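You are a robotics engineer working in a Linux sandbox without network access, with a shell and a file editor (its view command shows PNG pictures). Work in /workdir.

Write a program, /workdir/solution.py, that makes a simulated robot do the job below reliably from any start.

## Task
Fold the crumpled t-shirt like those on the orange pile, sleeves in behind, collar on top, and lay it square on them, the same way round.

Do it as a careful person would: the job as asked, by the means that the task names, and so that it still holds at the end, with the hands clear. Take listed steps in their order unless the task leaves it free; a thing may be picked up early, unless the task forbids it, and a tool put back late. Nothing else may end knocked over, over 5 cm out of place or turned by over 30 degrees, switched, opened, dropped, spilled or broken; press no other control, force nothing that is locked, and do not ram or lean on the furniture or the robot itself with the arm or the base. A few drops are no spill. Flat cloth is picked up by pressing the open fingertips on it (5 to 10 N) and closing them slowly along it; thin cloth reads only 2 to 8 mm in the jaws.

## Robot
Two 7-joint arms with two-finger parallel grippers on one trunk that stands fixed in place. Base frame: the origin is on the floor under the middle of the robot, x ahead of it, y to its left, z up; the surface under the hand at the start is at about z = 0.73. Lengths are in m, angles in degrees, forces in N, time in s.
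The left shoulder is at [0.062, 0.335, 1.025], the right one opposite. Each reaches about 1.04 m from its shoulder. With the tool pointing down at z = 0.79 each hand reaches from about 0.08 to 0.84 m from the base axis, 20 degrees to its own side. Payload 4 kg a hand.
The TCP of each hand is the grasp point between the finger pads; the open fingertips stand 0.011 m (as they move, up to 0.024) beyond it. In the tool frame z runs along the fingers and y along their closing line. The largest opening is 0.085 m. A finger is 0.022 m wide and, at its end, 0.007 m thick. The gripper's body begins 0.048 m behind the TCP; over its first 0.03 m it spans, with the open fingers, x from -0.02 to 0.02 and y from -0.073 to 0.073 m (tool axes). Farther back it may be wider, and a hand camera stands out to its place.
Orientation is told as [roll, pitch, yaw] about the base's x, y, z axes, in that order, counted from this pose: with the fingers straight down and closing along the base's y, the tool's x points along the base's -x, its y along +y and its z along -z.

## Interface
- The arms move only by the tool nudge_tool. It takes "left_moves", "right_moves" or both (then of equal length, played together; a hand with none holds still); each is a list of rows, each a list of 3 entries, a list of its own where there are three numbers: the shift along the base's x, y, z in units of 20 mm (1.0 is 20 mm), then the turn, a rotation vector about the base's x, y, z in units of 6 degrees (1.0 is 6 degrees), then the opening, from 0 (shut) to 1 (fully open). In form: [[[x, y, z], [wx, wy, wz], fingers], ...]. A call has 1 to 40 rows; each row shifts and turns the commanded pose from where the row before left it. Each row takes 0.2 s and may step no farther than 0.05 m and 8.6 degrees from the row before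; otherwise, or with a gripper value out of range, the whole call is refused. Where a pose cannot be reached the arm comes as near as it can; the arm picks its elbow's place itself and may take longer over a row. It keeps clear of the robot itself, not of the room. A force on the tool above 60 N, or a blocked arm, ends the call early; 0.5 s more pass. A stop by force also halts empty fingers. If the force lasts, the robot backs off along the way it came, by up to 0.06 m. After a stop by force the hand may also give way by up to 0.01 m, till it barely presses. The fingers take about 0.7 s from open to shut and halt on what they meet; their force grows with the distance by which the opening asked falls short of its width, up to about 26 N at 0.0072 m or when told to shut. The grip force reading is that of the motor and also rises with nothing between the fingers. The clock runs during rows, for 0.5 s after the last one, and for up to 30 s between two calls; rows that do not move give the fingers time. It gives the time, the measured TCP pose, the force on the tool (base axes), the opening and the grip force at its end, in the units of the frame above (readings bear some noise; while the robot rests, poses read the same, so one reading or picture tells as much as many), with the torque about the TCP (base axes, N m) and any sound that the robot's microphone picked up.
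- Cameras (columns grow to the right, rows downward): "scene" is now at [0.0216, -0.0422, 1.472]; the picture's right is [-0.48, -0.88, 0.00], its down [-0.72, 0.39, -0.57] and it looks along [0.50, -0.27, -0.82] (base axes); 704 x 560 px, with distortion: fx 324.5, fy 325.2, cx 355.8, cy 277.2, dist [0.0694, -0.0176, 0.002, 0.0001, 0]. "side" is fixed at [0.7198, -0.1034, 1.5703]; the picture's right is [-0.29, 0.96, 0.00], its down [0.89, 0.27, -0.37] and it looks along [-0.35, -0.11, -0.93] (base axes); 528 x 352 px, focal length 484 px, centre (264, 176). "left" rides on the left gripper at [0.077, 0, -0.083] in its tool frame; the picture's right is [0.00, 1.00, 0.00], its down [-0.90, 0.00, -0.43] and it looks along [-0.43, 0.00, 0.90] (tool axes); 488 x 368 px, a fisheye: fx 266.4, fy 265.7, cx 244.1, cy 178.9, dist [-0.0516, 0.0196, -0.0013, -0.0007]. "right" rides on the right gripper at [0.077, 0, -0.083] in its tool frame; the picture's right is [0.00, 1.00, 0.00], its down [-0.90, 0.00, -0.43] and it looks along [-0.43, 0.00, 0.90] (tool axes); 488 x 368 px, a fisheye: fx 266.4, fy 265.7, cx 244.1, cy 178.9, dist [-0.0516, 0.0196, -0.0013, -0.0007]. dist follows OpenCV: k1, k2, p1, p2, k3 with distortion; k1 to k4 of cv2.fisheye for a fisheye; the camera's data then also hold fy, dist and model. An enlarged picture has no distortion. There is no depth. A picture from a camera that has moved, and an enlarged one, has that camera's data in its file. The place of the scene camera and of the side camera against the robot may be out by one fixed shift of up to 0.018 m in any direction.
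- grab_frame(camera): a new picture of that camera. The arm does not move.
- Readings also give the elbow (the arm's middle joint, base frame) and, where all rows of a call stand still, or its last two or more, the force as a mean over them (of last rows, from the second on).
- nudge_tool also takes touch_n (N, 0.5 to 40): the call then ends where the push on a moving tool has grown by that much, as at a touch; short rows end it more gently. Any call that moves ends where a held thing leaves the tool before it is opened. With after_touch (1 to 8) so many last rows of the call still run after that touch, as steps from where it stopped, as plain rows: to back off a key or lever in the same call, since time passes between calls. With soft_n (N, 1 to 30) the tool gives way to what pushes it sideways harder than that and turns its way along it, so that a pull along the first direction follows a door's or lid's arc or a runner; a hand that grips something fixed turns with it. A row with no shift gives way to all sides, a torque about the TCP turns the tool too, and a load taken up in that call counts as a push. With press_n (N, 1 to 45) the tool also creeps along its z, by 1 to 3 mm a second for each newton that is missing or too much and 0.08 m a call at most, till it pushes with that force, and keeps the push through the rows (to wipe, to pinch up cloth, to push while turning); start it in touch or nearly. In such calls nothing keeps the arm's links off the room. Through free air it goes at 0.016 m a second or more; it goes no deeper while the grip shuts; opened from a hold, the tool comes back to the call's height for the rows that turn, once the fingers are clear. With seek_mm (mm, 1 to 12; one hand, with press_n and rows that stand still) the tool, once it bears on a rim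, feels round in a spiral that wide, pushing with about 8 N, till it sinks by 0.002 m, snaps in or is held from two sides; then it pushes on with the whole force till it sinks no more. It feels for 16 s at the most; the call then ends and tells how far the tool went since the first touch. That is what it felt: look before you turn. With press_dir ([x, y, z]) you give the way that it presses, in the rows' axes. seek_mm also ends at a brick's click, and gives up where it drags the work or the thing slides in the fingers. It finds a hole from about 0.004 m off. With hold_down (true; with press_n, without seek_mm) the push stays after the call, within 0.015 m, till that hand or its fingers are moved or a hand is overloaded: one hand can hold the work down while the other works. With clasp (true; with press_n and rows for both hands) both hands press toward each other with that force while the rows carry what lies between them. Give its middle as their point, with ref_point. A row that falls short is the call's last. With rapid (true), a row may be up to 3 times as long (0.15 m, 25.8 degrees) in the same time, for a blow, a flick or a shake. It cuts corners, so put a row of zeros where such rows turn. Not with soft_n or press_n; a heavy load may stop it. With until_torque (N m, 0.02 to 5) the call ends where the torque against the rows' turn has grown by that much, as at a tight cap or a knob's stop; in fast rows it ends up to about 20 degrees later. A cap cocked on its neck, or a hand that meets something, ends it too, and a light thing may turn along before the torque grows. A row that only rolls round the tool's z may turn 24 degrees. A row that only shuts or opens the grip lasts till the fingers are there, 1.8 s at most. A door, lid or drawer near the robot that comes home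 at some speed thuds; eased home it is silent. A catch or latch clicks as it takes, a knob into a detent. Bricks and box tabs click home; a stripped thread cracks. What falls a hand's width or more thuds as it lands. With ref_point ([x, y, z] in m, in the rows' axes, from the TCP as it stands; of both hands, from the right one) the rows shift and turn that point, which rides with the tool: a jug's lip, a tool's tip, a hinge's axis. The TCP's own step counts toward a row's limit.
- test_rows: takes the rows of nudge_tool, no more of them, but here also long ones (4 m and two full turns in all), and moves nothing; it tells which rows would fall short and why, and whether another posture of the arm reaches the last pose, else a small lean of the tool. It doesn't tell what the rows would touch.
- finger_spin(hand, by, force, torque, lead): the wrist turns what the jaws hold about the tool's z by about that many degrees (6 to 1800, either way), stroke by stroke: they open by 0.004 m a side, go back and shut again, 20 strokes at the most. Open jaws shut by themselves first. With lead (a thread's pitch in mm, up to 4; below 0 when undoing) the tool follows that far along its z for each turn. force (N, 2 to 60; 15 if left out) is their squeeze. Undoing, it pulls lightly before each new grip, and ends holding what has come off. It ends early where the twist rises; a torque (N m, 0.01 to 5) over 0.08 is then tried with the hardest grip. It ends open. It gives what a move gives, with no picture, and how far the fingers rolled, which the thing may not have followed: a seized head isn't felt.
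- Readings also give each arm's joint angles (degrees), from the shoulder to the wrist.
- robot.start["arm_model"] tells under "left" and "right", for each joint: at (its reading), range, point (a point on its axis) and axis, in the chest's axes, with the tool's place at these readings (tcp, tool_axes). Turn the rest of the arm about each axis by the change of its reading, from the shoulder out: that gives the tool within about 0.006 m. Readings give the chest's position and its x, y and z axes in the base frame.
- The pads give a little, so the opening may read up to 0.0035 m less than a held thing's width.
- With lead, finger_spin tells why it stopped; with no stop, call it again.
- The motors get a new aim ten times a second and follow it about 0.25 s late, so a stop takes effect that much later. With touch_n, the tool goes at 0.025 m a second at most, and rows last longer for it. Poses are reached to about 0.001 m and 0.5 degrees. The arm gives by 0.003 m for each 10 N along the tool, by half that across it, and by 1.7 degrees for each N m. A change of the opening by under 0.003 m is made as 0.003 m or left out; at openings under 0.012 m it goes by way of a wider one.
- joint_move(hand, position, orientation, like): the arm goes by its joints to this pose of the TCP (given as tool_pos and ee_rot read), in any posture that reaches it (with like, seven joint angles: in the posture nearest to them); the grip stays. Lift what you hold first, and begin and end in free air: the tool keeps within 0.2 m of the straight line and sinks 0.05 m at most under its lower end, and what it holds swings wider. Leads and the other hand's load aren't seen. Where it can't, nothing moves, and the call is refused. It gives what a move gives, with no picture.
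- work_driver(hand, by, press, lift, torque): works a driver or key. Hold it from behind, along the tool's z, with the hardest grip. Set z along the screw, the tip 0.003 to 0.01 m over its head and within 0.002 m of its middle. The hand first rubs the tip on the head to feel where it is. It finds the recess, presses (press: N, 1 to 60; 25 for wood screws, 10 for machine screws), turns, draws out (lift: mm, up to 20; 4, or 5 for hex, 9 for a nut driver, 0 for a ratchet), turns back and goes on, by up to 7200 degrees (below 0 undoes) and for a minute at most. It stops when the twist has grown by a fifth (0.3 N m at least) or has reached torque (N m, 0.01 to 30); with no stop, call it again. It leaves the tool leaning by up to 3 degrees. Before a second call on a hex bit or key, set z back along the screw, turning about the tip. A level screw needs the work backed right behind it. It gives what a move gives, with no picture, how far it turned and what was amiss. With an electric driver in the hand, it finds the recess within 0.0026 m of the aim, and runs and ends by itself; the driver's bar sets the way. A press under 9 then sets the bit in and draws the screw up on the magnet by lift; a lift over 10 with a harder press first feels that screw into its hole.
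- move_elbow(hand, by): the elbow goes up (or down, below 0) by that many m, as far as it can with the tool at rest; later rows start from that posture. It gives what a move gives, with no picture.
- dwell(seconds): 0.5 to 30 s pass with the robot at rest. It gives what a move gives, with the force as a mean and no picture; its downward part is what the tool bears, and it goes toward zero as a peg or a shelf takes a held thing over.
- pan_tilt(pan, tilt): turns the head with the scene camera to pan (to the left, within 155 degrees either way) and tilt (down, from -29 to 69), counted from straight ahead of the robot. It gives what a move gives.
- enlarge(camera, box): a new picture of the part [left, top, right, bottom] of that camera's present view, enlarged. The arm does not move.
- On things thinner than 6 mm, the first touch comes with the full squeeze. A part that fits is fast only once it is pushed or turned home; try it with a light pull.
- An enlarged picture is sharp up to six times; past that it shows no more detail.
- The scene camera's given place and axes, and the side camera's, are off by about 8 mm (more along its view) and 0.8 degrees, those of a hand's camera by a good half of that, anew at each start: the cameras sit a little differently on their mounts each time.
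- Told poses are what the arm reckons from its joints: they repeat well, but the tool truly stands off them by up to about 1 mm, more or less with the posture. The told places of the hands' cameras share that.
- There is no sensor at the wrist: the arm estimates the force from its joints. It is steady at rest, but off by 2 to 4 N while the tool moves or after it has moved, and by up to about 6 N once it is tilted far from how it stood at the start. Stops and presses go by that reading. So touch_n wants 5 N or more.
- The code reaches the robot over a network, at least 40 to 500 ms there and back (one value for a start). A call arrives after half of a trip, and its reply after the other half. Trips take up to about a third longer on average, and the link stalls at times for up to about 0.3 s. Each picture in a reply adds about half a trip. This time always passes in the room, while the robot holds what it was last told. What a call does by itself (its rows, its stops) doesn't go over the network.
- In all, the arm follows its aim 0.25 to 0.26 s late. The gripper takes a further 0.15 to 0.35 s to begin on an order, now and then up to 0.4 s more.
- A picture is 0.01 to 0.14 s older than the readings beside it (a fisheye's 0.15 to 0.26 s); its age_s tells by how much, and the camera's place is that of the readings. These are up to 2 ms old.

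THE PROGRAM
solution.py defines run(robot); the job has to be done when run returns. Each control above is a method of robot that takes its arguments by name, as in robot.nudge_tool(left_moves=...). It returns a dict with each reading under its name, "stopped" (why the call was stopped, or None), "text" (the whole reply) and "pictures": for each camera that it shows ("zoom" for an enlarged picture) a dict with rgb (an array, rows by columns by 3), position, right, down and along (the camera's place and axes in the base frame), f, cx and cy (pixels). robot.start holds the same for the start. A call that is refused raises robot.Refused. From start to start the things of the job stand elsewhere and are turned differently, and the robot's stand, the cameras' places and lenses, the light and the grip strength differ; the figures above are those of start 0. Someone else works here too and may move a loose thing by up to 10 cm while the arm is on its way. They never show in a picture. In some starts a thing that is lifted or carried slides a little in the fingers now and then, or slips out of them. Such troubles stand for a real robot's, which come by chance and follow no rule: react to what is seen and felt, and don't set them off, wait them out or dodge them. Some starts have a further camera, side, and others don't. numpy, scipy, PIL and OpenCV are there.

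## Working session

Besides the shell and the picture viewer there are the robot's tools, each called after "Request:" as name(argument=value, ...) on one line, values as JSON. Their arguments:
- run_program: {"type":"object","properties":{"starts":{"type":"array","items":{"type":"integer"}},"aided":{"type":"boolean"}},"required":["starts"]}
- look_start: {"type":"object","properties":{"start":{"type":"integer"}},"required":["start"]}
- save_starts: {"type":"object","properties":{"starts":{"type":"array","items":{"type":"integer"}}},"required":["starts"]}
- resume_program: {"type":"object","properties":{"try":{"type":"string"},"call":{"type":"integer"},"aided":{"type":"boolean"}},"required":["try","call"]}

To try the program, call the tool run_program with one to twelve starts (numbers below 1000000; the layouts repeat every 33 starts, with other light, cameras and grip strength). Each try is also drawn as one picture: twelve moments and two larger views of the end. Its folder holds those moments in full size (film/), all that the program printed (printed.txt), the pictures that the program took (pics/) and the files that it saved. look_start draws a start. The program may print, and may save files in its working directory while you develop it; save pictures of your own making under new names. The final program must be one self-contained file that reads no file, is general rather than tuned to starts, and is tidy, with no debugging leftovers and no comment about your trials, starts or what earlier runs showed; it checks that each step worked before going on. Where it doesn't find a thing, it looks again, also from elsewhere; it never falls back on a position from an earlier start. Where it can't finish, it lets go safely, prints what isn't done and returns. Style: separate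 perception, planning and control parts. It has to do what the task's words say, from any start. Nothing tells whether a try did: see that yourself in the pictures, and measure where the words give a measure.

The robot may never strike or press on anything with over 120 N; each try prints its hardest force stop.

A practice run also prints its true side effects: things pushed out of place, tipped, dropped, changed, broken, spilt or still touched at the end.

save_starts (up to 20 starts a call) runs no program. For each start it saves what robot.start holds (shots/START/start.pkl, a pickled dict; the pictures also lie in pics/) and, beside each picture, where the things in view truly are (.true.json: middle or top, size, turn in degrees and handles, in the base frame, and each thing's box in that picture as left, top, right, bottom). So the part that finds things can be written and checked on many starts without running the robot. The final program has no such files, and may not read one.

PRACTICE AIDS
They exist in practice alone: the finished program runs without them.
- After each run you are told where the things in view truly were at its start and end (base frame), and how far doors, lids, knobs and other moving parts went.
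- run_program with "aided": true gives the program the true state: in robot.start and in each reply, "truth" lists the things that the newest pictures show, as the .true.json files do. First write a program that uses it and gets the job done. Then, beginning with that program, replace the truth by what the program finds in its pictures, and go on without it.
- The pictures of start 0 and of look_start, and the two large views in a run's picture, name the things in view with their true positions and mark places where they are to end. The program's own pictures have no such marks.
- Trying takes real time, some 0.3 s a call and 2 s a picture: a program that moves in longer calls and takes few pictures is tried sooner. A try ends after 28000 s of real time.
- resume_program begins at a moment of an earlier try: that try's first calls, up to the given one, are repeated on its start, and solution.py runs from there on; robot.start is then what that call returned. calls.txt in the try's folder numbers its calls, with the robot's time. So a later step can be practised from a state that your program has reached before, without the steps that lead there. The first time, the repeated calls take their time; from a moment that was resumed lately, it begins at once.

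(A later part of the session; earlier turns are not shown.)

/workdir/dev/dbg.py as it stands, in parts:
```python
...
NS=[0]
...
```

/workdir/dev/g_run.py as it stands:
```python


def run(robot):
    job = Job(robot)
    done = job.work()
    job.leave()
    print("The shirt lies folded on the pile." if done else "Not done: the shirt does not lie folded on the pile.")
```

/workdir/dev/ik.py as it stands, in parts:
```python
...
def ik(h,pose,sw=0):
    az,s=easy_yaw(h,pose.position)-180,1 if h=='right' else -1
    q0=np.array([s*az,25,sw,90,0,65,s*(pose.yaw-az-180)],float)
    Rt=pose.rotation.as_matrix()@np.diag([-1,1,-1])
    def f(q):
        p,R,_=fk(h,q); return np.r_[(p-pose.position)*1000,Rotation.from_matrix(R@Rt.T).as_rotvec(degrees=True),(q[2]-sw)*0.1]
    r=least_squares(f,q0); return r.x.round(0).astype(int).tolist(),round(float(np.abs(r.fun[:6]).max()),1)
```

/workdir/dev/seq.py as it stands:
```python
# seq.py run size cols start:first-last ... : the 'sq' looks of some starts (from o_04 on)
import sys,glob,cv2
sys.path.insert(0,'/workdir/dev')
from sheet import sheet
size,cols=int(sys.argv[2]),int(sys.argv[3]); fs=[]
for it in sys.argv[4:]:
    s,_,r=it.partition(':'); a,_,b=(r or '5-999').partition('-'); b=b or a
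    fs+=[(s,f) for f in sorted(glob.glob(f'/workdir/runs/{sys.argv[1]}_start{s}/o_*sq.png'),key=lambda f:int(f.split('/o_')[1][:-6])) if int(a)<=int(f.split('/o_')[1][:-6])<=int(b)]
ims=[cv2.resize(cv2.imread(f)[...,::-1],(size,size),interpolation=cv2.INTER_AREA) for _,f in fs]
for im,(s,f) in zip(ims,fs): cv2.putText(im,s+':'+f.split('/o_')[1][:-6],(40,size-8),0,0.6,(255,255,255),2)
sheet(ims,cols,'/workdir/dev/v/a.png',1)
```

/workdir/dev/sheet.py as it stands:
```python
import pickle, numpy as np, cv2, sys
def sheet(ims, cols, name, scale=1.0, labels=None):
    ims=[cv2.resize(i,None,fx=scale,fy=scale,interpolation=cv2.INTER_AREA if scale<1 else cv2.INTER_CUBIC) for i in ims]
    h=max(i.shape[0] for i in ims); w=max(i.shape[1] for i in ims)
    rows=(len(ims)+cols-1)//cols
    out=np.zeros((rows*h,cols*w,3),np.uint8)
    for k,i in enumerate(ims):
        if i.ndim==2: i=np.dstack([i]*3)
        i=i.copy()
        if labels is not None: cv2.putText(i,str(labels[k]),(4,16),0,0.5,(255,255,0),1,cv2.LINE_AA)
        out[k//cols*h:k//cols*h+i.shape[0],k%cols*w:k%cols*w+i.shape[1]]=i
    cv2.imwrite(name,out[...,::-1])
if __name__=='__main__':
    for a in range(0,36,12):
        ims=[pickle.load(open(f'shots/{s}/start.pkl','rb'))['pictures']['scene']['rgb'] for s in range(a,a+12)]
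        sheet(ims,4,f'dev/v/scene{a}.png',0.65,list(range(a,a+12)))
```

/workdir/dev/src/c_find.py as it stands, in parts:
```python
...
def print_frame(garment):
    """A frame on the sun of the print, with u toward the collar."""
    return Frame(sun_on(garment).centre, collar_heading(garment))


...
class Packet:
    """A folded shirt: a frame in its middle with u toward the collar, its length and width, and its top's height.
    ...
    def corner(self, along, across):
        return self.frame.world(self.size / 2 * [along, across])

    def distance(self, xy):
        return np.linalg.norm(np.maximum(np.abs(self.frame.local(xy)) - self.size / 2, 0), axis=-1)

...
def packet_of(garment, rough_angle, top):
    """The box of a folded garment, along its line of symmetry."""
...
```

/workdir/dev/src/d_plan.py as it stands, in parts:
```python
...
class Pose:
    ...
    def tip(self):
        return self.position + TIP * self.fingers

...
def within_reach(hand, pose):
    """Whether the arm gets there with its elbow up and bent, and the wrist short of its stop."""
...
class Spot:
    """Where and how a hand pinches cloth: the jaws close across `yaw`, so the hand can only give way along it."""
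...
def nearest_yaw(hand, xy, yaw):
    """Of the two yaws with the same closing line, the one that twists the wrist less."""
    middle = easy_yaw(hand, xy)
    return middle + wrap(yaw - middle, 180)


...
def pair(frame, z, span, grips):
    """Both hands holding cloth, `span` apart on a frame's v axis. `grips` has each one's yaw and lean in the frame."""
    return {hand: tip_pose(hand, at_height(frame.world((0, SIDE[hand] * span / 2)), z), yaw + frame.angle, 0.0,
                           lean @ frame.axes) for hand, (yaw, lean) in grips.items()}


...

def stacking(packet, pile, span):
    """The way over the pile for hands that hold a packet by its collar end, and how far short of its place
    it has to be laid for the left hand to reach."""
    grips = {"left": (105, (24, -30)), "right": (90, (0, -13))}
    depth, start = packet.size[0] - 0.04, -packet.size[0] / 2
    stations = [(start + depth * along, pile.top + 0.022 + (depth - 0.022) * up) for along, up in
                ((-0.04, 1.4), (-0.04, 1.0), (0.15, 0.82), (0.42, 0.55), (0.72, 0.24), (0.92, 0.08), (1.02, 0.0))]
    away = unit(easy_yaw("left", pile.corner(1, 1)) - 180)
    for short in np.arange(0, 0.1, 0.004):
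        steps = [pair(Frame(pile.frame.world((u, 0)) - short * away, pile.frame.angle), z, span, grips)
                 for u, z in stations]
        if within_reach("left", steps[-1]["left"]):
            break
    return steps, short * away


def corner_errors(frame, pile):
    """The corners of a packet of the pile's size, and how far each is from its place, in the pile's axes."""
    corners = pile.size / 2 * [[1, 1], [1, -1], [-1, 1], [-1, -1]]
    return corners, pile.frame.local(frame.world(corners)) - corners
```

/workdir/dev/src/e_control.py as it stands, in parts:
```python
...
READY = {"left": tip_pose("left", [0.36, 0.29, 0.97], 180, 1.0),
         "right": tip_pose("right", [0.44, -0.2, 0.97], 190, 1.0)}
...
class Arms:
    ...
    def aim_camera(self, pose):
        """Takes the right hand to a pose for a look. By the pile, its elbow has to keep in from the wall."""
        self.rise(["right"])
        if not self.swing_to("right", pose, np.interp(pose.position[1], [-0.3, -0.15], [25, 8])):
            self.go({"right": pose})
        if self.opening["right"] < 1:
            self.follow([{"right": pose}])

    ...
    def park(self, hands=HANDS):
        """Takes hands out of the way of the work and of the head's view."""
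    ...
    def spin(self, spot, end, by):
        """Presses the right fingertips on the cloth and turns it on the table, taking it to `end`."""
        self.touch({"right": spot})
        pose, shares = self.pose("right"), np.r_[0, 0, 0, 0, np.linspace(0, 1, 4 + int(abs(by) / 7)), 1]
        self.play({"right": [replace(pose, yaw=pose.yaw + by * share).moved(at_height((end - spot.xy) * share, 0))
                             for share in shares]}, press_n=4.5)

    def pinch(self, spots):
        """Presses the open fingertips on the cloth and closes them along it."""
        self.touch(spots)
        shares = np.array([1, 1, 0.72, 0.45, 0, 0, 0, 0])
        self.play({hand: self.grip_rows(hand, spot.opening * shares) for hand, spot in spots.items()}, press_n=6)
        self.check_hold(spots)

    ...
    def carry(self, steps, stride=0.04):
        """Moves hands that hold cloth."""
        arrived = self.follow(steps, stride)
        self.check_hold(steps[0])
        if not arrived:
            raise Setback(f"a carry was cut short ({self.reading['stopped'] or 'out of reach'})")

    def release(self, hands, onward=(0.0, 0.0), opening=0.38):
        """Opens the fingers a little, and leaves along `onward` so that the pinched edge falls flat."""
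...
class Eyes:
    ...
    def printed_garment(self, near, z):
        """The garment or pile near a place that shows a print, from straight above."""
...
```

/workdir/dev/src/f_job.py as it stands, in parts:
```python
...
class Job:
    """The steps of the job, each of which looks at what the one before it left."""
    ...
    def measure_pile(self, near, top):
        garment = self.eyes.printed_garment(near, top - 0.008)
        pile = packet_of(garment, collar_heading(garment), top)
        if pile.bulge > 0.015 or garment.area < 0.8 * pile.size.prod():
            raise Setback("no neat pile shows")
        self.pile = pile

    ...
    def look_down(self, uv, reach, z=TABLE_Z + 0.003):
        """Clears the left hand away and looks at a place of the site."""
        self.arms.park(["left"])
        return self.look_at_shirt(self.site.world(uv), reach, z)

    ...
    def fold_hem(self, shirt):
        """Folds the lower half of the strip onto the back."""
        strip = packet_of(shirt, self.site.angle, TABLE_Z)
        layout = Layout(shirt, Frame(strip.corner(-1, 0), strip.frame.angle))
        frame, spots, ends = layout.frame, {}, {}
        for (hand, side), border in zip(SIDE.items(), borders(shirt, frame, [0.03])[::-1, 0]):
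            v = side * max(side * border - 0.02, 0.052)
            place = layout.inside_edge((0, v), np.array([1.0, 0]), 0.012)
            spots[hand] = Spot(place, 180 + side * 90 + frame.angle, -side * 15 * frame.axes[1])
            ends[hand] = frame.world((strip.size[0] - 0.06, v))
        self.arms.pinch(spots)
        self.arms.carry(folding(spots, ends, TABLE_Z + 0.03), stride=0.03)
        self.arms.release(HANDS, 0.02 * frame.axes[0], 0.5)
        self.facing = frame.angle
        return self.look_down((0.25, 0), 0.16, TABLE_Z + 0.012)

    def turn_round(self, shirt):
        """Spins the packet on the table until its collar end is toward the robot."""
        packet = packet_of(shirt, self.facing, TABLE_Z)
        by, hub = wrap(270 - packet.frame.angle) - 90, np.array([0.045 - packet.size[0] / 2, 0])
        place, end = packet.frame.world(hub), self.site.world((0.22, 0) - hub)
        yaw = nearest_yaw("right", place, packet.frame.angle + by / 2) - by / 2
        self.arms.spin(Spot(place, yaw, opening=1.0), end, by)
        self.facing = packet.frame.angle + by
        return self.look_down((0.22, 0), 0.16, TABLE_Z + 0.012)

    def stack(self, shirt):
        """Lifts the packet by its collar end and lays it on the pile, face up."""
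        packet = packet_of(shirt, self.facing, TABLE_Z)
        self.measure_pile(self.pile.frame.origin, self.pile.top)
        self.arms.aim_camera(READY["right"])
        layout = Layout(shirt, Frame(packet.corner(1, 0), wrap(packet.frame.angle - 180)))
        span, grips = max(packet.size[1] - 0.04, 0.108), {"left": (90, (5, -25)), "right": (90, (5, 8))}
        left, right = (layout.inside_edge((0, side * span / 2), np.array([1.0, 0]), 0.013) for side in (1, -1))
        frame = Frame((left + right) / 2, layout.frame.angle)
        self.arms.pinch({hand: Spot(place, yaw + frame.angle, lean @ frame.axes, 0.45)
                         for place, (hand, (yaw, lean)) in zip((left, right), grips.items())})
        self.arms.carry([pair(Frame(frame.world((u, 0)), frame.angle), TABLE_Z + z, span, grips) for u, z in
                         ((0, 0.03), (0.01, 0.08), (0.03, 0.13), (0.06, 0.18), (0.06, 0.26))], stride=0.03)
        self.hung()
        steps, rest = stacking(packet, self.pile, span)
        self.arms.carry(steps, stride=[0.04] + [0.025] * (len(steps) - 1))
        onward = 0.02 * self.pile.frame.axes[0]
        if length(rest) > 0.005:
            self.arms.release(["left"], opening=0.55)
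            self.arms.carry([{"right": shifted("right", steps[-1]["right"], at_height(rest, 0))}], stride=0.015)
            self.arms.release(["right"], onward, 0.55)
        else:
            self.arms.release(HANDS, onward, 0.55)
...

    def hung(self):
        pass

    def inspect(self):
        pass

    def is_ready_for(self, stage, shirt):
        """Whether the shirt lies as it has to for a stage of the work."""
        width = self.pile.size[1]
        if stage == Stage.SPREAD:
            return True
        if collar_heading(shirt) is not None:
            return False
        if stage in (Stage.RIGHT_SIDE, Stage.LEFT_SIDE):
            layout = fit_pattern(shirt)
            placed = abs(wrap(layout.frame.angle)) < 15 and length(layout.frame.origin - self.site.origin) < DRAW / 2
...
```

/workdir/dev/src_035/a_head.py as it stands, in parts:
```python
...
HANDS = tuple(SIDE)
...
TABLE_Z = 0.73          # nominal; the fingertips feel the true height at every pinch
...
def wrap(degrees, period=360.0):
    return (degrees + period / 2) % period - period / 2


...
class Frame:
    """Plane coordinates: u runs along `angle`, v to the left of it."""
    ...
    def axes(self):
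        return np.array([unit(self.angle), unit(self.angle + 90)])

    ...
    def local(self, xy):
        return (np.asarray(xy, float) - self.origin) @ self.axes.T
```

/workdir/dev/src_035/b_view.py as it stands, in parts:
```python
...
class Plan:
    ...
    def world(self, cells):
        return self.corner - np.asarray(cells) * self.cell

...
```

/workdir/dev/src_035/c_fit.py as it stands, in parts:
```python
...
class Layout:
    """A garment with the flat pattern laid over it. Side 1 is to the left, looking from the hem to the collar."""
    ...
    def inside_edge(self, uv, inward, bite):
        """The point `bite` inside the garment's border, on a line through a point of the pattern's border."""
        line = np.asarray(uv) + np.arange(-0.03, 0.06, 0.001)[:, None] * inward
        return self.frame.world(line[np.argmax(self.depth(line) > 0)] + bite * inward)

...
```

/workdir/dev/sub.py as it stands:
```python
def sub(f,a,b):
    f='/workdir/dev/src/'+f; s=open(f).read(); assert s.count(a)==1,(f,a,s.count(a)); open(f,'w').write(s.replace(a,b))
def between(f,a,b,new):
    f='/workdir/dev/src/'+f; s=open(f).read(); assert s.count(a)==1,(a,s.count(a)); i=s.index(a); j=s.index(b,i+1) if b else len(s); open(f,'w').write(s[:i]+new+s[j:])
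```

View /workdir/dev/v/a.png

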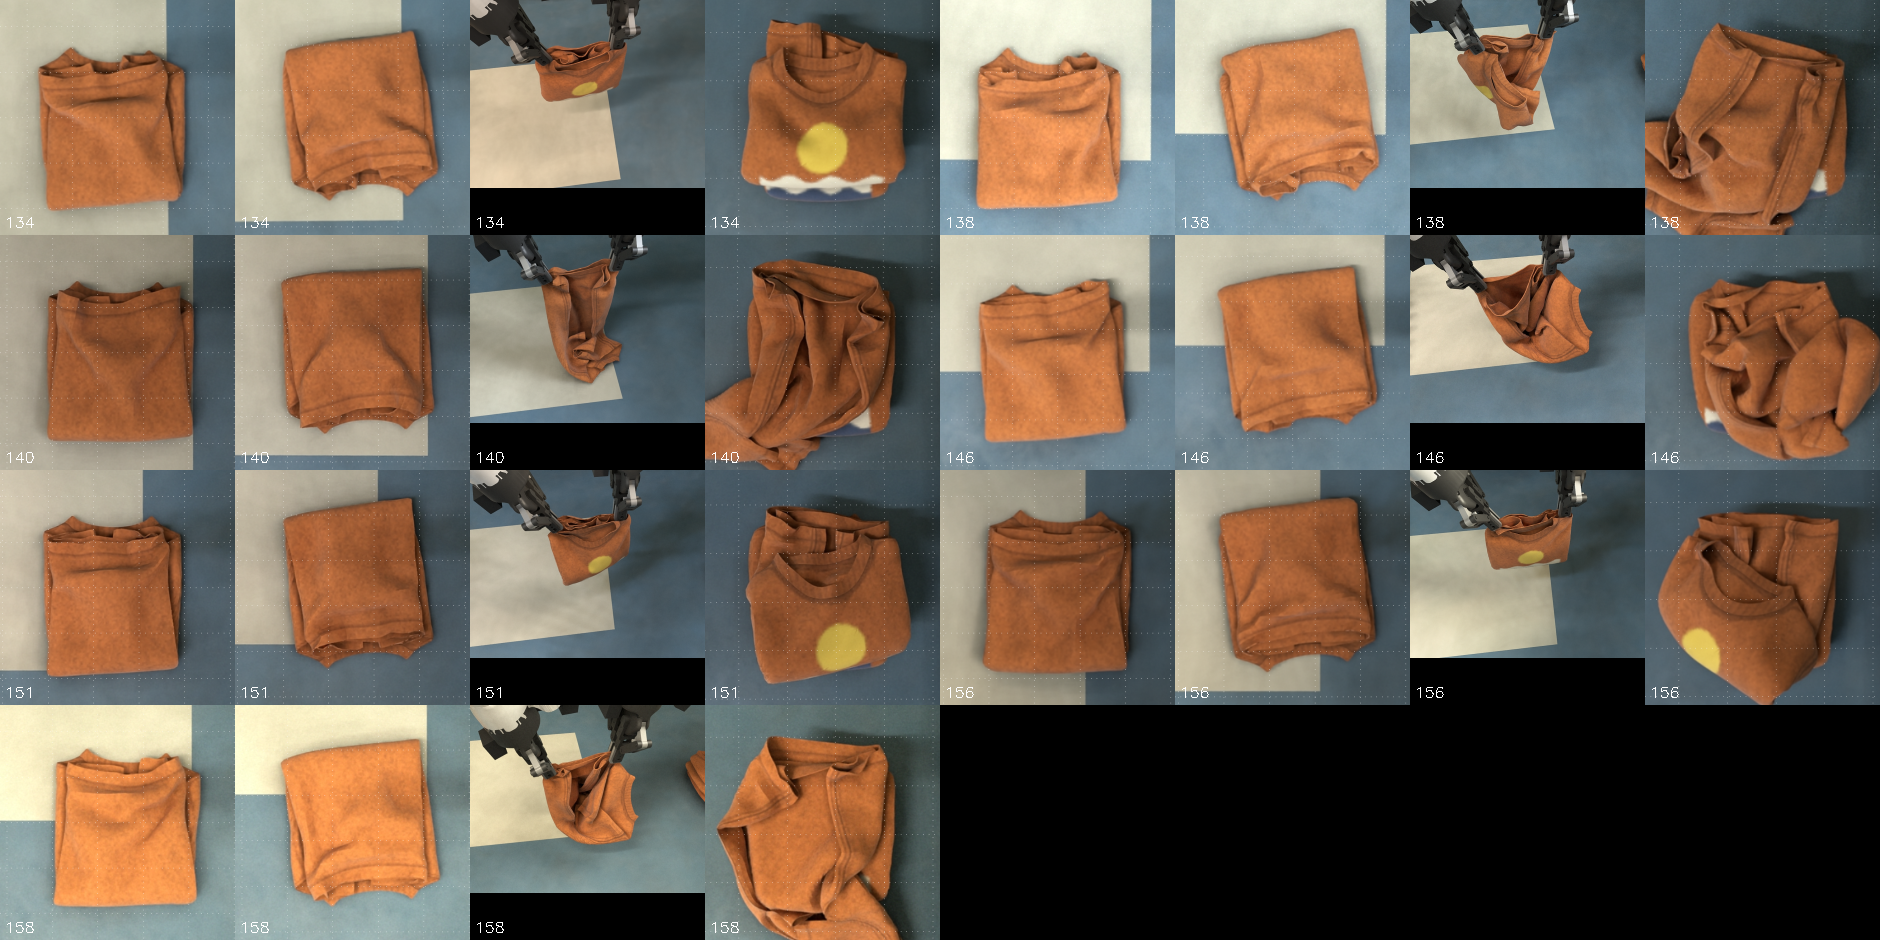

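```bash
cd /workdir
python3 - <<'E'
exec(open('dev/sub.py').read())
f='d_plan.py'
between(f,'def stacking(','def corner_errors(','''def stacking(pile, span):
    """The way over the pile for hands that hold a packet by its fold: its collar comes down at the far edge first.
    Where the left hand can't reach that far, the packet is laid aslant and then swung round that hand."""
    grips = {"left": (105, (24, -30)), "right": (90, (0, -13))}
    pivot, depth = pile.frame.world((0.012 - pile.size[0] / 2, span / 2)), pile.size[0] - 0.005

    def step(slant, along, up):
        angle = pile.frame.angle + slant
        return pair(Frame(Frame(pivot, angle).world((along * depth, -span / 2)), angle), pile.top + up, span,
                    {hand: (yaw, Frame(0, slant).local(lean)) for hand, (yaw, lean) in grips.items()})

    slant = next((slant for slant in range(0, 35, 2) if within_reach("left", step(slant, 1, 0.17)["left"])), 35)
    stations = ((1, 0.22), (1, 0.17), (0.9, 0.14), (0.65, 0.11), (0.38, 0.065), (0.2, 0.035), (0, 0.022))
    return [step(slant, *station) for station in stations] + [step(slant / 2, 0, 0.022), step(0, 0, 0.022)]


''')
f='f_job.py'
sub(f,'strip.size[0] - 0.06, v','strip.size[0] - 0.035, v')
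between(f,'    def turn_round(','    def hung(','''    def turn_round(self, shirt):
        """Spins the packet on the table until its collar end is toward the robot."""
        packet = packet_of(shirt, self.facing, TABLE_Z)
        by, hub = wrap(270 - packet.frame.angle) - 90, np.array([0.045 - packet.size[0] / 2, 0])
        place, end = packet.frame.world(hub), self.site.world((0.16, 0) - hub)
        yaw = nearest_yaw("right", place, packet.frame.angle + by / 2) - by / 2
        self.arms.spin(Spot(place, yaw, opening=1.0), end, by + np.copysign(6, by))
        self.facing = packet.frame.angle + by
        return self.look_down((0.16, 0), 0.16, TABLE_Z + 0.012)

    def stack(self, shirt):
        """Lifts the packet by its fold and lays it on the pile, face up."""
        packet = packet_of(shirt, self.facing, TABLE_Z)
        self.measure_pile(self.pile.frame.origin, self.pile.top)
        self.arms.aim_camera(READY["right"])
        layout = Layout(shirt, Frame(packet.corner(-1, 0), wrap(packet.frame.angle - 180)))
        span, grips = max(packet.size[1] - 0.04, 0.108), {"left": (90, (0, -28)), "right": (90, (0, 5))}
        left, right = (layout.inside_edge((0, side * span / 2), np.array([-1.0, 0]), 0.008) for side in (1, -1))
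        frame = Frame((left + right) / 2, layout.frame.angle)
        self.arms.pinch({hand: Spot(place, yaw + frame.angle, lean @ frame.axes, 0.45)
                         for place, (hand, (yaw, lean)) in zip((left, right), grips.items())})
        lifting = [pair(Frame(frame.world((u, 0)), frame.angle), TABLE_Z + z, span + 0.003, grips) for u, z in
                   ((0, 0.03), (-0.01, 0.09), (-0.03, 0.145), (-0.05, 0.195), (-0.05, 0.26))]
        steps = stacking(self.pile, span + 0.003)
        self.arms.carry(lifting + steps[:1], stride=[0.03] * len(lifting) + [0.04])
        self.hung()
        self.arms.carry(steps[1:], stride=0.025)
        self.arms.release(HANDS, -0.015 * self.pile.frame.axes[0], 0.6)
        self.arms.park(["left"])
        self.inspect()

''')
E
python3 - <<'E'
s=open('/workdir/dev/e6.py').read()
a=s.index('def inspect'); s=s[:a]+'''def inspect(self):
    P=self.pile; A=self.arms; f0=print_frame(P.garment)
    try:
        for tag in ('laid','final'):
            g=self.eyes.printed_garment(P.frame.origin,P.top+0.015); f=print_frame(g); e=f0.local(f.origin); a=wrap(f.angle-f0.angle)
            print(f"{tag} o{NS[0]} off {(e*1000).round().astype(int)} {a:.1f} over {P.distance(g.points).max()*1000:.0f}")
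            if tag=='laid':
                c=f.world((0.015,0)); A.spin(Spot(c,180,opening=1.0,z=P.top+0.008),c+f0.world((0.006,0))-f.origin,-a)
    except Setback as e: print(f'final o{NS[0]}',e)
Job.inspect=inspect
MOST_STEPS=16
'''
open('/workdir/dev/e6.py','w').write(s)
E
sh dev/mk.sh dev/e6.py dev/g_run.py
python3 - <<'E'
exec(open('/workdir/dev/off.py').read())
exec(open('/workdir/dev/ik.py').read().split('\n',1)[1])
for c in ((0.56,-0.336),(0.61,-0.486),(0.66,-0.486),(0.71,-0.436),(0.66,-0.536),(0.71,-0.536)):
    P=Packet(None,Frame(np.array(c),-1.4),np.array([0.167,0.158]),0.785); S=stacking(P,0.115)
    print(c,[(s['left'].tip.round(3).tolist(),round(s['left'].yaw),s['left'].lean.round().tolist(),s['right'].tip.round(3).tolist(),s['right'].lean.round().tolist()) for s in (S[1],S[-1])], ik('left',S[1]['left']))
E
```

```text
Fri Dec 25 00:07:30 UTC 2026
(0.56, -0.336) [([0.652, -0.281, 0.955], 104, [23.0, -31.0], [0.649, -0.396, 0.955], [-0.0, -13.0]), ([0.49, -0.277, 0.807], 104, [23.0, -31.0], [0.487, -0.392, 0.807], [-0.0, -13.0])] ([44, 53, 0, 48, -9, 41, 37], 0.0)
(0.61, -0.486) [([0.702, -0.431, 0.955], 104, [40.0, -51.0], [0.699, -0.546, 0.955], [-0.0, -13.0]), ([0.54, -0.427, 0.807], 104, [23.0, -31.0], [0.537, -0.542, 0.807], [-0.0, -13.0])] ([49, 68, 0, 37, -13, 11, 39], 0.0)
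(0.66, -0.486) [([0.752, -0.431, 0.955], 104, [50.0, -60.0], [0.749, -0.546, 0.955], [7.0, -15.0]), ([0.59, -0.427, 0.807], 104, [26.0, -34.0], [0.587, -0.542, 0.807], [-0.0, -13.0])] ([46, 75, 0, 35, 24, -9, 3], 0.0)
(0.71, -0.436) [([0.802, -0.381, 0.955], 104, [52.0, -58.0], [0.799, -0.496, 0.955], [15.0, -16.0]), ([0.64, -0.377, 0.807], 104, [25.0, -32.0], [0.637, -0.492, 0.807], [-0.0, -13.0])] ([42, 75, 0, 35, 39, -10, -9], 0.0)
(0.66, -0.536) [([0.747, -0.436, 0.955], 120, [50.0, -60.0], [0.776, -0.547, 0.955], [11.0, -16.0]), ([0.59, -0.477, 0.807], 104, [31.0, -42.0], [0.587, -0.592, 0.807], [-0.0, -13.0])] ([47, 75, 0, 35, 23, -9, -12], 0.0)
(0.71, -0.536) [([0.782, -0.399, 0.955], 134, [50.0, -58.0], [0.837, -0.5, 0.955], [21.0, -18.0]), ([0.64, -0.477, 0.807], 104, [37.0, -50.0], [0.637, -0.592, 0.807], [-0.0, -13.0])] ([43, 75, 0, 34, 48, -7, -50], 0.0)
```

```bash
cd /workdir; python3 dev/seq.py 041 270 7 150:5-29; cp dev/v/a.png dev/v/b.png;  python3 dev/seq.py 041 300 6 138:5-15
```

```text
(no output)
```

View /workdir/dev/v/b.png

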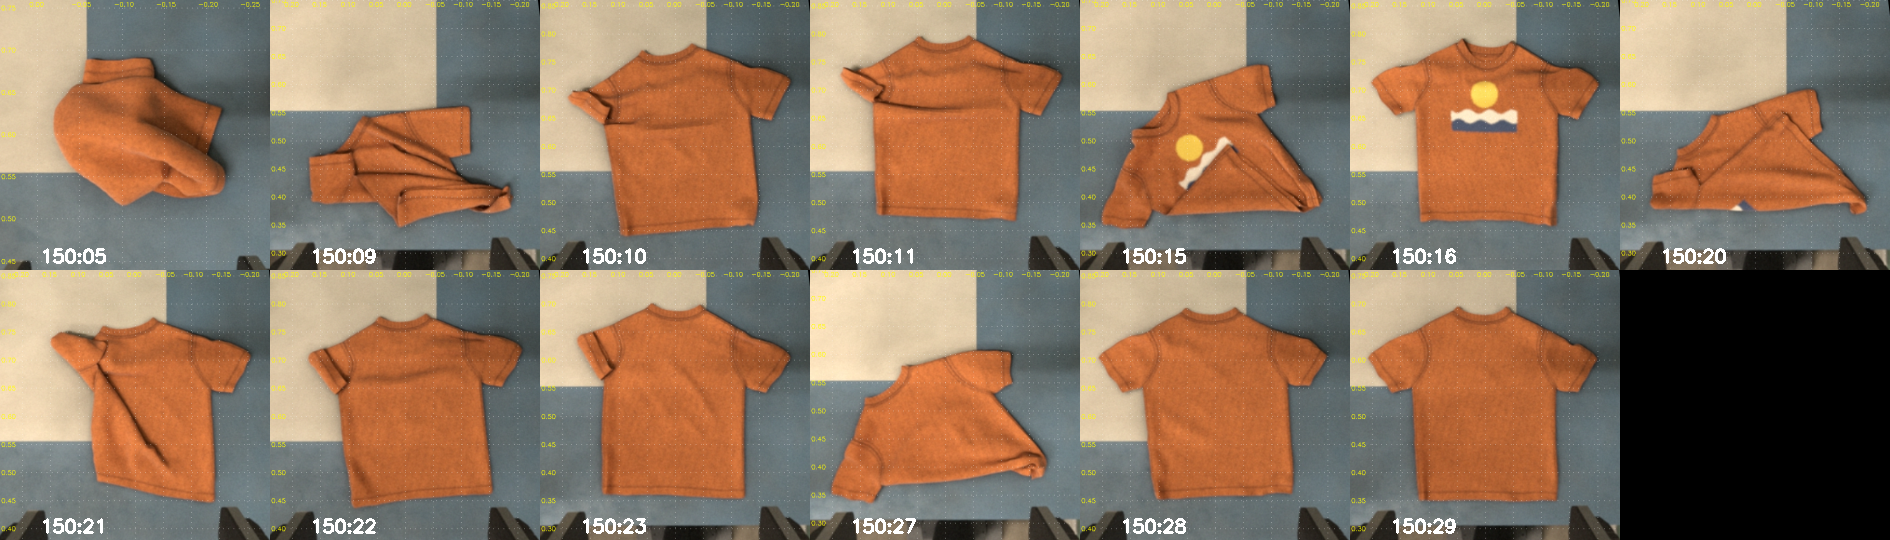

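```bash
cd /workdir && wc -l dev/src/*.py solution.py && cat dev/src/f_job.py
```

```text
    69 dev/src/a_head.py
   127 dev/src/b_view.py
   174 dev/src/c_find.py
   113 dev/src/c_fit.py
   203 dev/src/d_plan.py
   248 dev/src/e_control.py
   329 dev/src/f_job.py
  1364 solution.py
  2627 total


# ---------------------------------------------------------------- the job

MOST_STEPS = 45
PANS = (-8, -35, 25)    # where the head looks for things, in this order
DRAW = 0.11             # how far beyond the site the shirt is laid, to be drawn back by its hem


class Stage(IntEnum):
    SPREAD, RIGHT_SIDE, LEFT_SIDE, HEM, TURN, STACK = range(6)


class Job:
    """The steps of the job, each of which looks at what the one before it left."""

    def __init__(self, robot):
        self.arms = Arms(robot)
        self.eyes = Eyes(self.arms)
        self.pile = self.site = None
        self.next_end = None    # where an end of the shirt was last laid down
        self.shakes = 0         # how often in a row it has been spread by its shoulders
        self.hangs = 0          # how often in a row it has been spread by a diagonal
        self.facing = 0.0       # about where the collar end of the folded shirt points

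    def survey(self):
        """Finds the pile and a place to work."""
        for hand in HANDS:
            self.arms.follow([{hand: replace(self.arms.pose(hand), position=READY[hand].position)}])
            if not self.arms.swing_to(hand, READY[hand]):
                raise Setback(f"the {hand} arm cannot move")
        self.arms.park()
        for pan in PANS:
            plan = self.eyes.whole_table(pan)
            clothes = garments(plan)
            for garment in sorted(clothes, key=lambda patch: (collar_heading(patch) is None, patch.centre[1])):
                if self.learn_pile(plan.view.shifted(garment.centre, plan.z, TABLE_Z + 0.04)):
                    self.site = choose_site(self.pile, *free_table(plan, clothes))
                    return
            self.arms.park()
        raise Setback("the pile is not in sight")

    def learn_pile(self, near):
        """Looks closely at what lies at a place. If it is the pile, measures it and returns True."""
        z = TABLE_Z + 0.06
        try:
            sun = sun_on(self.eyes.printed_garment(near, z))
            sun = self.eyes.calibrate(at_height(sun.centre, z))
            self.measure_pile(sun[:2], sun[2])
        except Setback as reason:
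            print(f"Looking further, as {reason}.")
            return False
        return True

    def measure_pile(self, near, top):
        garment = self.eyes.printed_garment(near, top - 0.008)
        pile = packet_of(garment, collar_heading(garment), top)
        if pile.bulge > 0.015 or garment.area < 0.8 * pile.size.prod():
            raise Setback("no neat pile shows")
        self.pile = pile

    def shirt_in(self, plan):
        """The loose shirt in a plan, or None."""
        pile = self.pile.distance(plan.view.shifted(plan.grid, plan.z, self.pile.top)) < 0.012
        found = garments(plan, pile | (self.pile.distance(plan.grid) < 0.015))
        return max(found, key=lambda patch: patch.area) if found else None

    def find_shirt(self):
        """Roughly where the loose shirt lies on the table, or None."""
        self.arms.park()
        shirts = (self.shirt_in(self.eyes.whole_table(pan)) for pan in PANS)
        return next((shirt.centre for shirt in shirts if shirt), None)

    def look_at_shirt(self, near, reach, z=TABLE_Z + 0.003):
        """The loose shirt from above, whole."""
        for _ in range(3):
            shirt = self.shirt_in(self.eyes.from_above(near, reach, z))
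            if shirt is None:
                break
            if np.abs(shirt.points - near).max() < reach - 0.005:
                return shirt
            near, reach = (shirt.points.min(0) + shirt.points.max(0)) / 2, min(reach + 0.04, 0.25)
        raise Setback("the shirt is not in sight as a whole")

    def look_down(self, uv, reach, z=TABLE_Z + 0.003):
        """Clears the left hand away and looks at a place of the site."""
        self.arms.park(["left"])
        return self.look_at_shirt(self.site.world(uv), reach, z)

    def look_anew(self):
        """Searches for the loose shirt. If it lies on the pile or against it, takes it away from there."""
        near = self.find_shirt()
        if near is None:
            return self.spread_diagonal(Spot(self.pile.frame.origin, 180, z=self.pile.top + 0.004))
        shirt = self.look_at_shirt(near, 0.16)
        if self.pile.distance(shirt.points).min() < 0.03:
            return self.spread_diagonal(end_spot(shirt, shirt.farthest(self.pile.corner(0, -1))))
        return shirt

    def hang_up(self, spot):
        """Lifts the shirt clear of the table by one spot. Gives the place and the yaw of the hand."""
        self.arms.pinch({"right": spot})
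        hook = at_height(self.site.world((0.1, -0.14)), TABLE_Z + 0.55)
        yaw = easy_yaw("right", hook) + 45
        self.arms.carry([{"right": tip_pose("right", at_height(spot.xy, spot.z + 0.12), spot.yaw, 0.0)},
                         {"right": tip_pose("right", at_height((spot.xy + hook[:2]) / 2, spot.z + 0.36), yaw, 0.0)},
                         {"right": tip_pose("right", hook, yaw, 0.0)}], stride=0.045)
        return hook, yaw

    def sight_lowest(self, hook, yaw):
        """Turns the hanging shirt. The rays to its lowest tip and to the cloth above that, turned back to yaw 0."""
        self.arms.carry([{"right": tip_pose("right", hook, yaw, 0.0)}])
        view = self.eyes.view("left")
        upright = [[0, hook[1], 0], [0, 0, 1], [1, 0, 0]]
        seen = lowest_tip(Plan(view, (TABLE_Z + 0.29, hook[0]), 0.2, cell=0.0015, plane=upright))
        if seen is None:
            raise Setback("no shirt hangs from the right hand")
        return [turned(np.array([view.position, point]), hook, -yaw) for point in seen]

    def take_lowest(self, hook, yaw):
        """Turns the shirt's lowest tip toward the left hand and takes it. Gives the length between the hands."""
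        self.arms.follow([{"left": tip_pose("left", hook + [-0.05, 0.32, -0.33], 230, 1.0, (0, -25))}])
        middle = easy_yaw("right", hook)
        for deeper in (0.0, 0.01):
            self.arms.go({"left": tip_pose("left", hook + [0, 0.19, -0.385], 270, 1.0, (0, -65))})
            sights = [self.sight_lowest(hook, yaw), self.sight_lowest(hook, yaw - np.copysign(90, yaw - middle))]
            tip, bulk = (crossing(rays) for rays in zip(*sights))
            yaw = middle + np.clip(wrap(90 - heading(tip - bulk) - middle), -135, 135)
            eye, seen = self.sight_lowest(hook, yaw)[0]
            tip = eye + (seen - eye) * ((tip - eye) @ (seen - eye)) / length(seen - eye) ** 2
            place = turned(tip, hook, yaw) + [0, -0.015 - deeper, 0.008 + deeper]
            if self.arms.grasp("left", tip_pose("left", place, 270, 1.0, (0, -65))):
                return length(self.arms.pose("left").position - hook)
        raise Setback("the left hand misses the shirt's lowest tip")

    def spread_diagonal(self, spot):
        """Hangs the shirt by one spot, takes its far end too, and lays it out between them."""
        self.next_end = None
        hook, yaw = self.hang_up(spot)
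        span = self.take_lowest(hook, yaw)
        grips = {"left": (270, (0, -25)), "right": (200, (0, 0))}
        left, right = (self.arms.pose(hand).tip for hand in HANDS)
        yaw = (self.arms.pose("right").yaw + 200) / 2
        halfway = {"left": tip_pose("left", left + [0.05, 0.13, 0.09], 270, 0.0, (0, -45)),
                   "right": tip_pose("right", right + [0.05, -0.03, -0.1], yaw, 0.0)}
        stations = laying(self.site.world((0.34, 0)), self.site.world((0.05, 0)), 0.27, TABLE_Z + 0.012)
        self.arms.carry([halfway] + [pair(Frame(place, 0), z, span, grips) for place, z in stations], stride=0.045)
        self.next_end = self.arms.pose("right" if span > 0.345 else "left").tip[:2]
        self.arms.release(HANDS, (-0.02, 0))
        return self.look_down((0.16, 0), 0.24)

    def spread_by_shoulders(self, holds):
        """Lifts the shirt by both shoulders, lets it hang open and draws it out beyond the site, collar last."""
        self.next_end = None
        (left, left_uv), (right, right_uv) = holds["left"], holds["right"]
        middle, angle = (left + right) / 2, wrap(heading(left - right) - 90)
        yaws = {hand: nearest_yaw(hand, holds[hand][0], 90 + angle / 2) - angle / 2 for hand in HANDS}
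        self.arms.pinch({hand: Spot(holds[hand][0], yaws[hand] + angle) for hand in HANDS})
        (depth, v), span = (left_uv + right_uv) / 2, length(left_uv - right_uv)
        last_angle, grips = wrap(heading(left_uv - right_uv) - 90), {hand: (yaws[hand], (0, 0)) for hand in HANDS}
        stations = laying(self.site.world((DRAW - 0.05, v)), self.site.world((DRAW + depth, v)), depth + 0.015,
                          TABLE_Z + 0.014)
        self.arms.carry([pair(Frame(middle, angle), TABLE_Z + 0.07, length(left - right), grips),
                         pair(Frame((middle + stations[0][0]) / 2, angle / 2), TABLE_Z + 0.24, span, grips)]
                        + [pair(Frame(place, last_angle), z, span, grips) for place, z in stations])
        self.arms.release(HANDS, (0.03, 0))
        return self.look_down((DRAW + 0.16, 0), 0.24)

    def draw_by_hem(self, layout):
        """Draws the shirt onto the site by its hem, which unrolls a tucked collar and takes out pleats."""
        frame, spots, ends = layout.frame, {}, {}
        for hand, side in SIDE.items():
            place = layout.inside_edge((0, side * 0.095), np.array([1.0, 0]), 0.022)
            spots[hand], ends[hand] = Spot(place, 180 + frame.angle, opening=0.25), self.site.world(frame.local(place))
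        self.arms.slide(spots, ends)
        return self.look_down((0.17, 0), 0.24)

    def spread(self, shirt):
        """One step toward a shirt that lies flat on its face."""
        layout, face_up = fit_pattern(shirt), sun_on(shirt) is not None
        if (not face_up and layout.shows_hem(1) and layout.shows_hem(-1) and abs(wrap(layout.frame.angle)) < 20
                and self.site.local(layout.frame.origin)[0] > DRAW / 2):
            return self.draw_by_hem(layout)
        holds = None if face_up and layout.half_shown(1) > 0.85 else upper_holds(layout)
        if holds and self.shakes < (1 if face_up else 2):
            self.shakes, self.hangs = self.shakes + 1, 0
            return self.spread_by_shoulders(holds)
        self.shakes, self.hangs = 0, self.hangs + 1
        spot = hanging_spot(layout, self.next_end)
        if self.hangs % 3 == 0:
            spot = end_spot(shirt, shirt.farthest(spot.xy))
        return self.spread_diagonal(spot)

    def fold_side(self, shirt, hand):
        """Folds a side and its sleeve onto the back: `hand` takes the cuff, the other one the hem's corner.
        The second crease makes up for the first. The hands stop short by what the pinches have gathered."""
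        layout, side, other = fit_pattern(shirt), SIDE[hand], HANDS[1 - HANDS.index(hand)]
        frame, inward = layout.frame, np.array([0.0, -side])
        cuff = layout.inside_edge(CUFF_MIDDLE * [1, side], inward, 0.011)
        seam = frame.local(layout.inside_edge((0.06, side * HEM_CORNER[1]), inward, 0.011))[1]
        corner = layout.inside_edge((0, seam), np.array([1.0, 0]), 0.016)
        spots = {hand: Spot(cuff, 180 + frame.angle), other: Spot(corner, 180 + frame.angle, 12 * frame.axes[0])}
        creases = (self.pile.size[1] - np.array([0.004, 0.018])) / 2
        if hand == "left":
            creases += np.clip(creases + borders(shirt, frame, [0.25, 0.05])[0], -0.01, 0.01)
        travel = {hand: 2 * (side * frame.local(cuff)[1] - creases[0]) - 0.037,
                  other: 2 * (HEM_CORNER[1] - creases[1]) - 0.05}
        ends = {name: spot.xy + travel[name] * inward @ frame.axes for name, spot in spots.items()}
        self.arms.pinch(spots)
        self.arms.carry(folding(spots, ends, TABLE_Z + 0.02), stride=0.03)
        self.arms.release(HANDS, 0.02 * inward @ frame.axes, 0.45)
        return self.look_down((0.17, 0), 0.24)

    def fold_hem(self, shirt):
        """Folds the lower half of the strip onto the back."""
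        strip = packet_of(shirt, self.site.angle, TABLE_Z)
        layout = Layout(shirt, Frame(strip.corner(-1, 0), strip.frame.angle))
        frame, spots, ends = layout.frame, {}, {}
        for (hand, side), border in zip(SIDE.items(), borders(shirt, frame, [0.03])[::-1, 0]):
            v = side * max(side * border - 0.02, 0.052)
            place = layout.inside_edge((0, v), np.array([1.0, 0]), 0.012)
            spots[hand] = Spot(place, 180 + side * 90 + frame.angle, -side * 15 * frame.axes[1])
            ends[hand] = frame.world((strip.size[0] - 0.035, v))
        self.arms.pinch(spots)
        self.arms.carry(folding(spots, ends, TABLE_Z + 0.03), stride=0.03)
        self.arms.release(HANDS, 0.02 * frame.axes[0], 0.5)
        self.facing = frame.angle
        return self.look_down((0.25, 0), 0.16, TABLE_Z + 0.012)

    def turn_round(self, shirt):
        """Spins the packet on the table until its collar end is toward the robot."""
        packet = packet_of(shirt, self.facing, TABLE_Z)
        by, hub = wrap(270 - packet.frame.angle) - 90, np.array([0.045 - packet.size[0] / 2, 0])
        place, end = packet.frame.world(hub), self.site.world((0.16, 0) - hub)
        yaw = nearest_yaw("right", place, packet.frame.angle + by / 2) - by / 2
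        self.arms.spin(Spot(place, yaw, opening=1.0), end, by + np.copysign(6, by))
        self.facing = packet.frame.angle + by
        return self.look_down((0.16, 0), 0.16, TABLE_Z + 0.012)

    def stack(self, shirt):
        """Lifts the packet by its fold and lays it on the pile, face up."""
        packet = packet_of(shirt, self.facing, TABLE_Z)
        self.measure_pile(self.pile.frame.origin, self.pile.top)
        self.arms.aim_camera(READY["right"])
        layout = Layout(shirt, Frame(packet.corner(-1, 0), wrap(packet.frame.angle - 180)))
        span, grips = max(packet.size[1] - 0.04, 0.108), {"left": (90, (0, -28)), "right": (90, (0, 5))}
        left, right = (layout.inside_edge((0, side * span / 2), np.array([-1.0, 0]), 0.008) for side in (1, -1))
        frame = Frame((left + right) / 2, layout.frame.angle)
        self.arms.pinch({hand: Spot(place, yaw + frame.angle, lean @ frame.axes, 0.45)
                         for place, (hand, (yaw, lean)) in zip((left, right), grips.items())})
        lifting = [pair(Frame(frame.world((u, 0)), frame.angle), TABLE_Z + z, span + 0.003, grips) for u, z in
                   ((0, 0.03), (-0.01, 0.09), (-0.03, 0.145), (-0.05, 0.195), (-0.05, 0.26))]
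        steps = stacking(self.pile, span + 0.003)
        self.arms.carry(lifting + steps[:1], stride=[0.03] * len(lifting) + [0.04])
        self.hung()
        self.arms.carry(steps[1:], stride=0.025)
        self.arms.release(HANDS, -0.015 * self.pile.frame.axes[0], 0.6)
        self.arms.park(["left"])
        self.inspect()

    def hung(self):
        pass

    def inspect(self):
        pass

    def is_ready_for(self, stage, shirt):
        """Whether the shirt lies as it has to for a stage of the work."""
        width = self.pile.size[1]
        if stage == Stage.SPREAD:
            return True
        if collar_heading(shirt) is not None:
            return False
        if stage in (Stage.RIGHT_SIDE, Stage.LEFT_SIDE):
            layout = fit_pattern(shirt)
            placed = abs(wrap(layout.frame.angle)) < 15 and length(layout.frame.origin - self.site.origin) < DRAW / 2
            right = layout.is_flat(-1) if stage == Stage.RIGHT_SIDE else layout.is_folded(-1, width / 2 - 0.005)
            return placed and right and layout.is_flat(1)
        packet = packet_of(shirt, self.site.angle if stage == Stage.HEM else self.facing, TABLE_Z)
        size = np.array([0.35 if stage == Stage.HEM else self.pile.size[0] + 0.012, width - 0.002])
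        if stage == Stage.STACK and abs(wrap(packet.frame.angle - 180)) > 22:
            return False
        return bool(np.all(np.abs(packet.size - size) < 0.024)) and packet.bulge < 0.015

    def let_go(self):
        """Frees the hands without dropping the shirt: what hangs is laid down on the site first."""
        shut = [hand for hand in HANDS if self.arms.opening[hand] == 0]
        carriers = [hand for hand in shut if self.arms.holding(hand) and self.arms.pose(hand).tip[2] > TABLE_Z + 0.05]
        carrier = carriers[-1] if carriers else None
        if others := [hand for hand in shut if hand != carrier]:
            self.arms.release(others)
        if carrier:
            self.arms.park([hand for hand in HANDS if hand != carrier])
            stations = laying(self.site.world((0.3, 0)), self.site.world((0.05, 0)),
                              self.arms.pose(carrier).tip[2] - TABLE_Z, TABLE_Z + 0.03)
            self.arms.follow([{carrier: tip_pose(carrier, at_height(xy, z), 180, 0.0)} for xy, z in stations[1:]])
            self.next_end = self.arms.pose(carrier).tip[:2]
            self.arms.release([carrier])

    def work(self):
        """Goes through the stages. One that miscarries is done again, or the shirt is spread out anew.
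        True once the shirt has been seen to lie square on the pile."""
        steps = {Stage.SPREAD: self.spread, Stage.RIGHT_SIDE: lambda shirt: self.fold_side(shirt, "right"),
                 Stage.LEFT_SIDE: lambda shirt: self.fold_side(shirt, "left"), Stage.HEM: self.fold_hem,
                 Stage.TURN: self.turn_round, Stage.STACK: self.stack}
        stage, shirt = Stage.SPREAD, None
        for _ in range(MOST_STEPS):
            try:
                self.let_go()
                if self.site is None:
                    self.survey()
                shirt = shirt or self.look_anew()
                stage = next(candidate for candidate in (min(stage + 1, Stage.STACK), stage, Stage.SPREAD)
                             if self.is_ready_for(candidate, shirt))
                shirt = steps[stage](shirt)
                if stage == Stage.STACK:
                    return True
            except Setback as reason:
                print(f"Trying again, as {reason}.")
                shirt = None
        return False

    def leave(self):
        """Ends with the hands empty and clear of everything."""
        try:
            self.let_go()
            self.arms.park()
        except Setback as reason:
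            print(f"The hands are not parked, as {reason}.")
```

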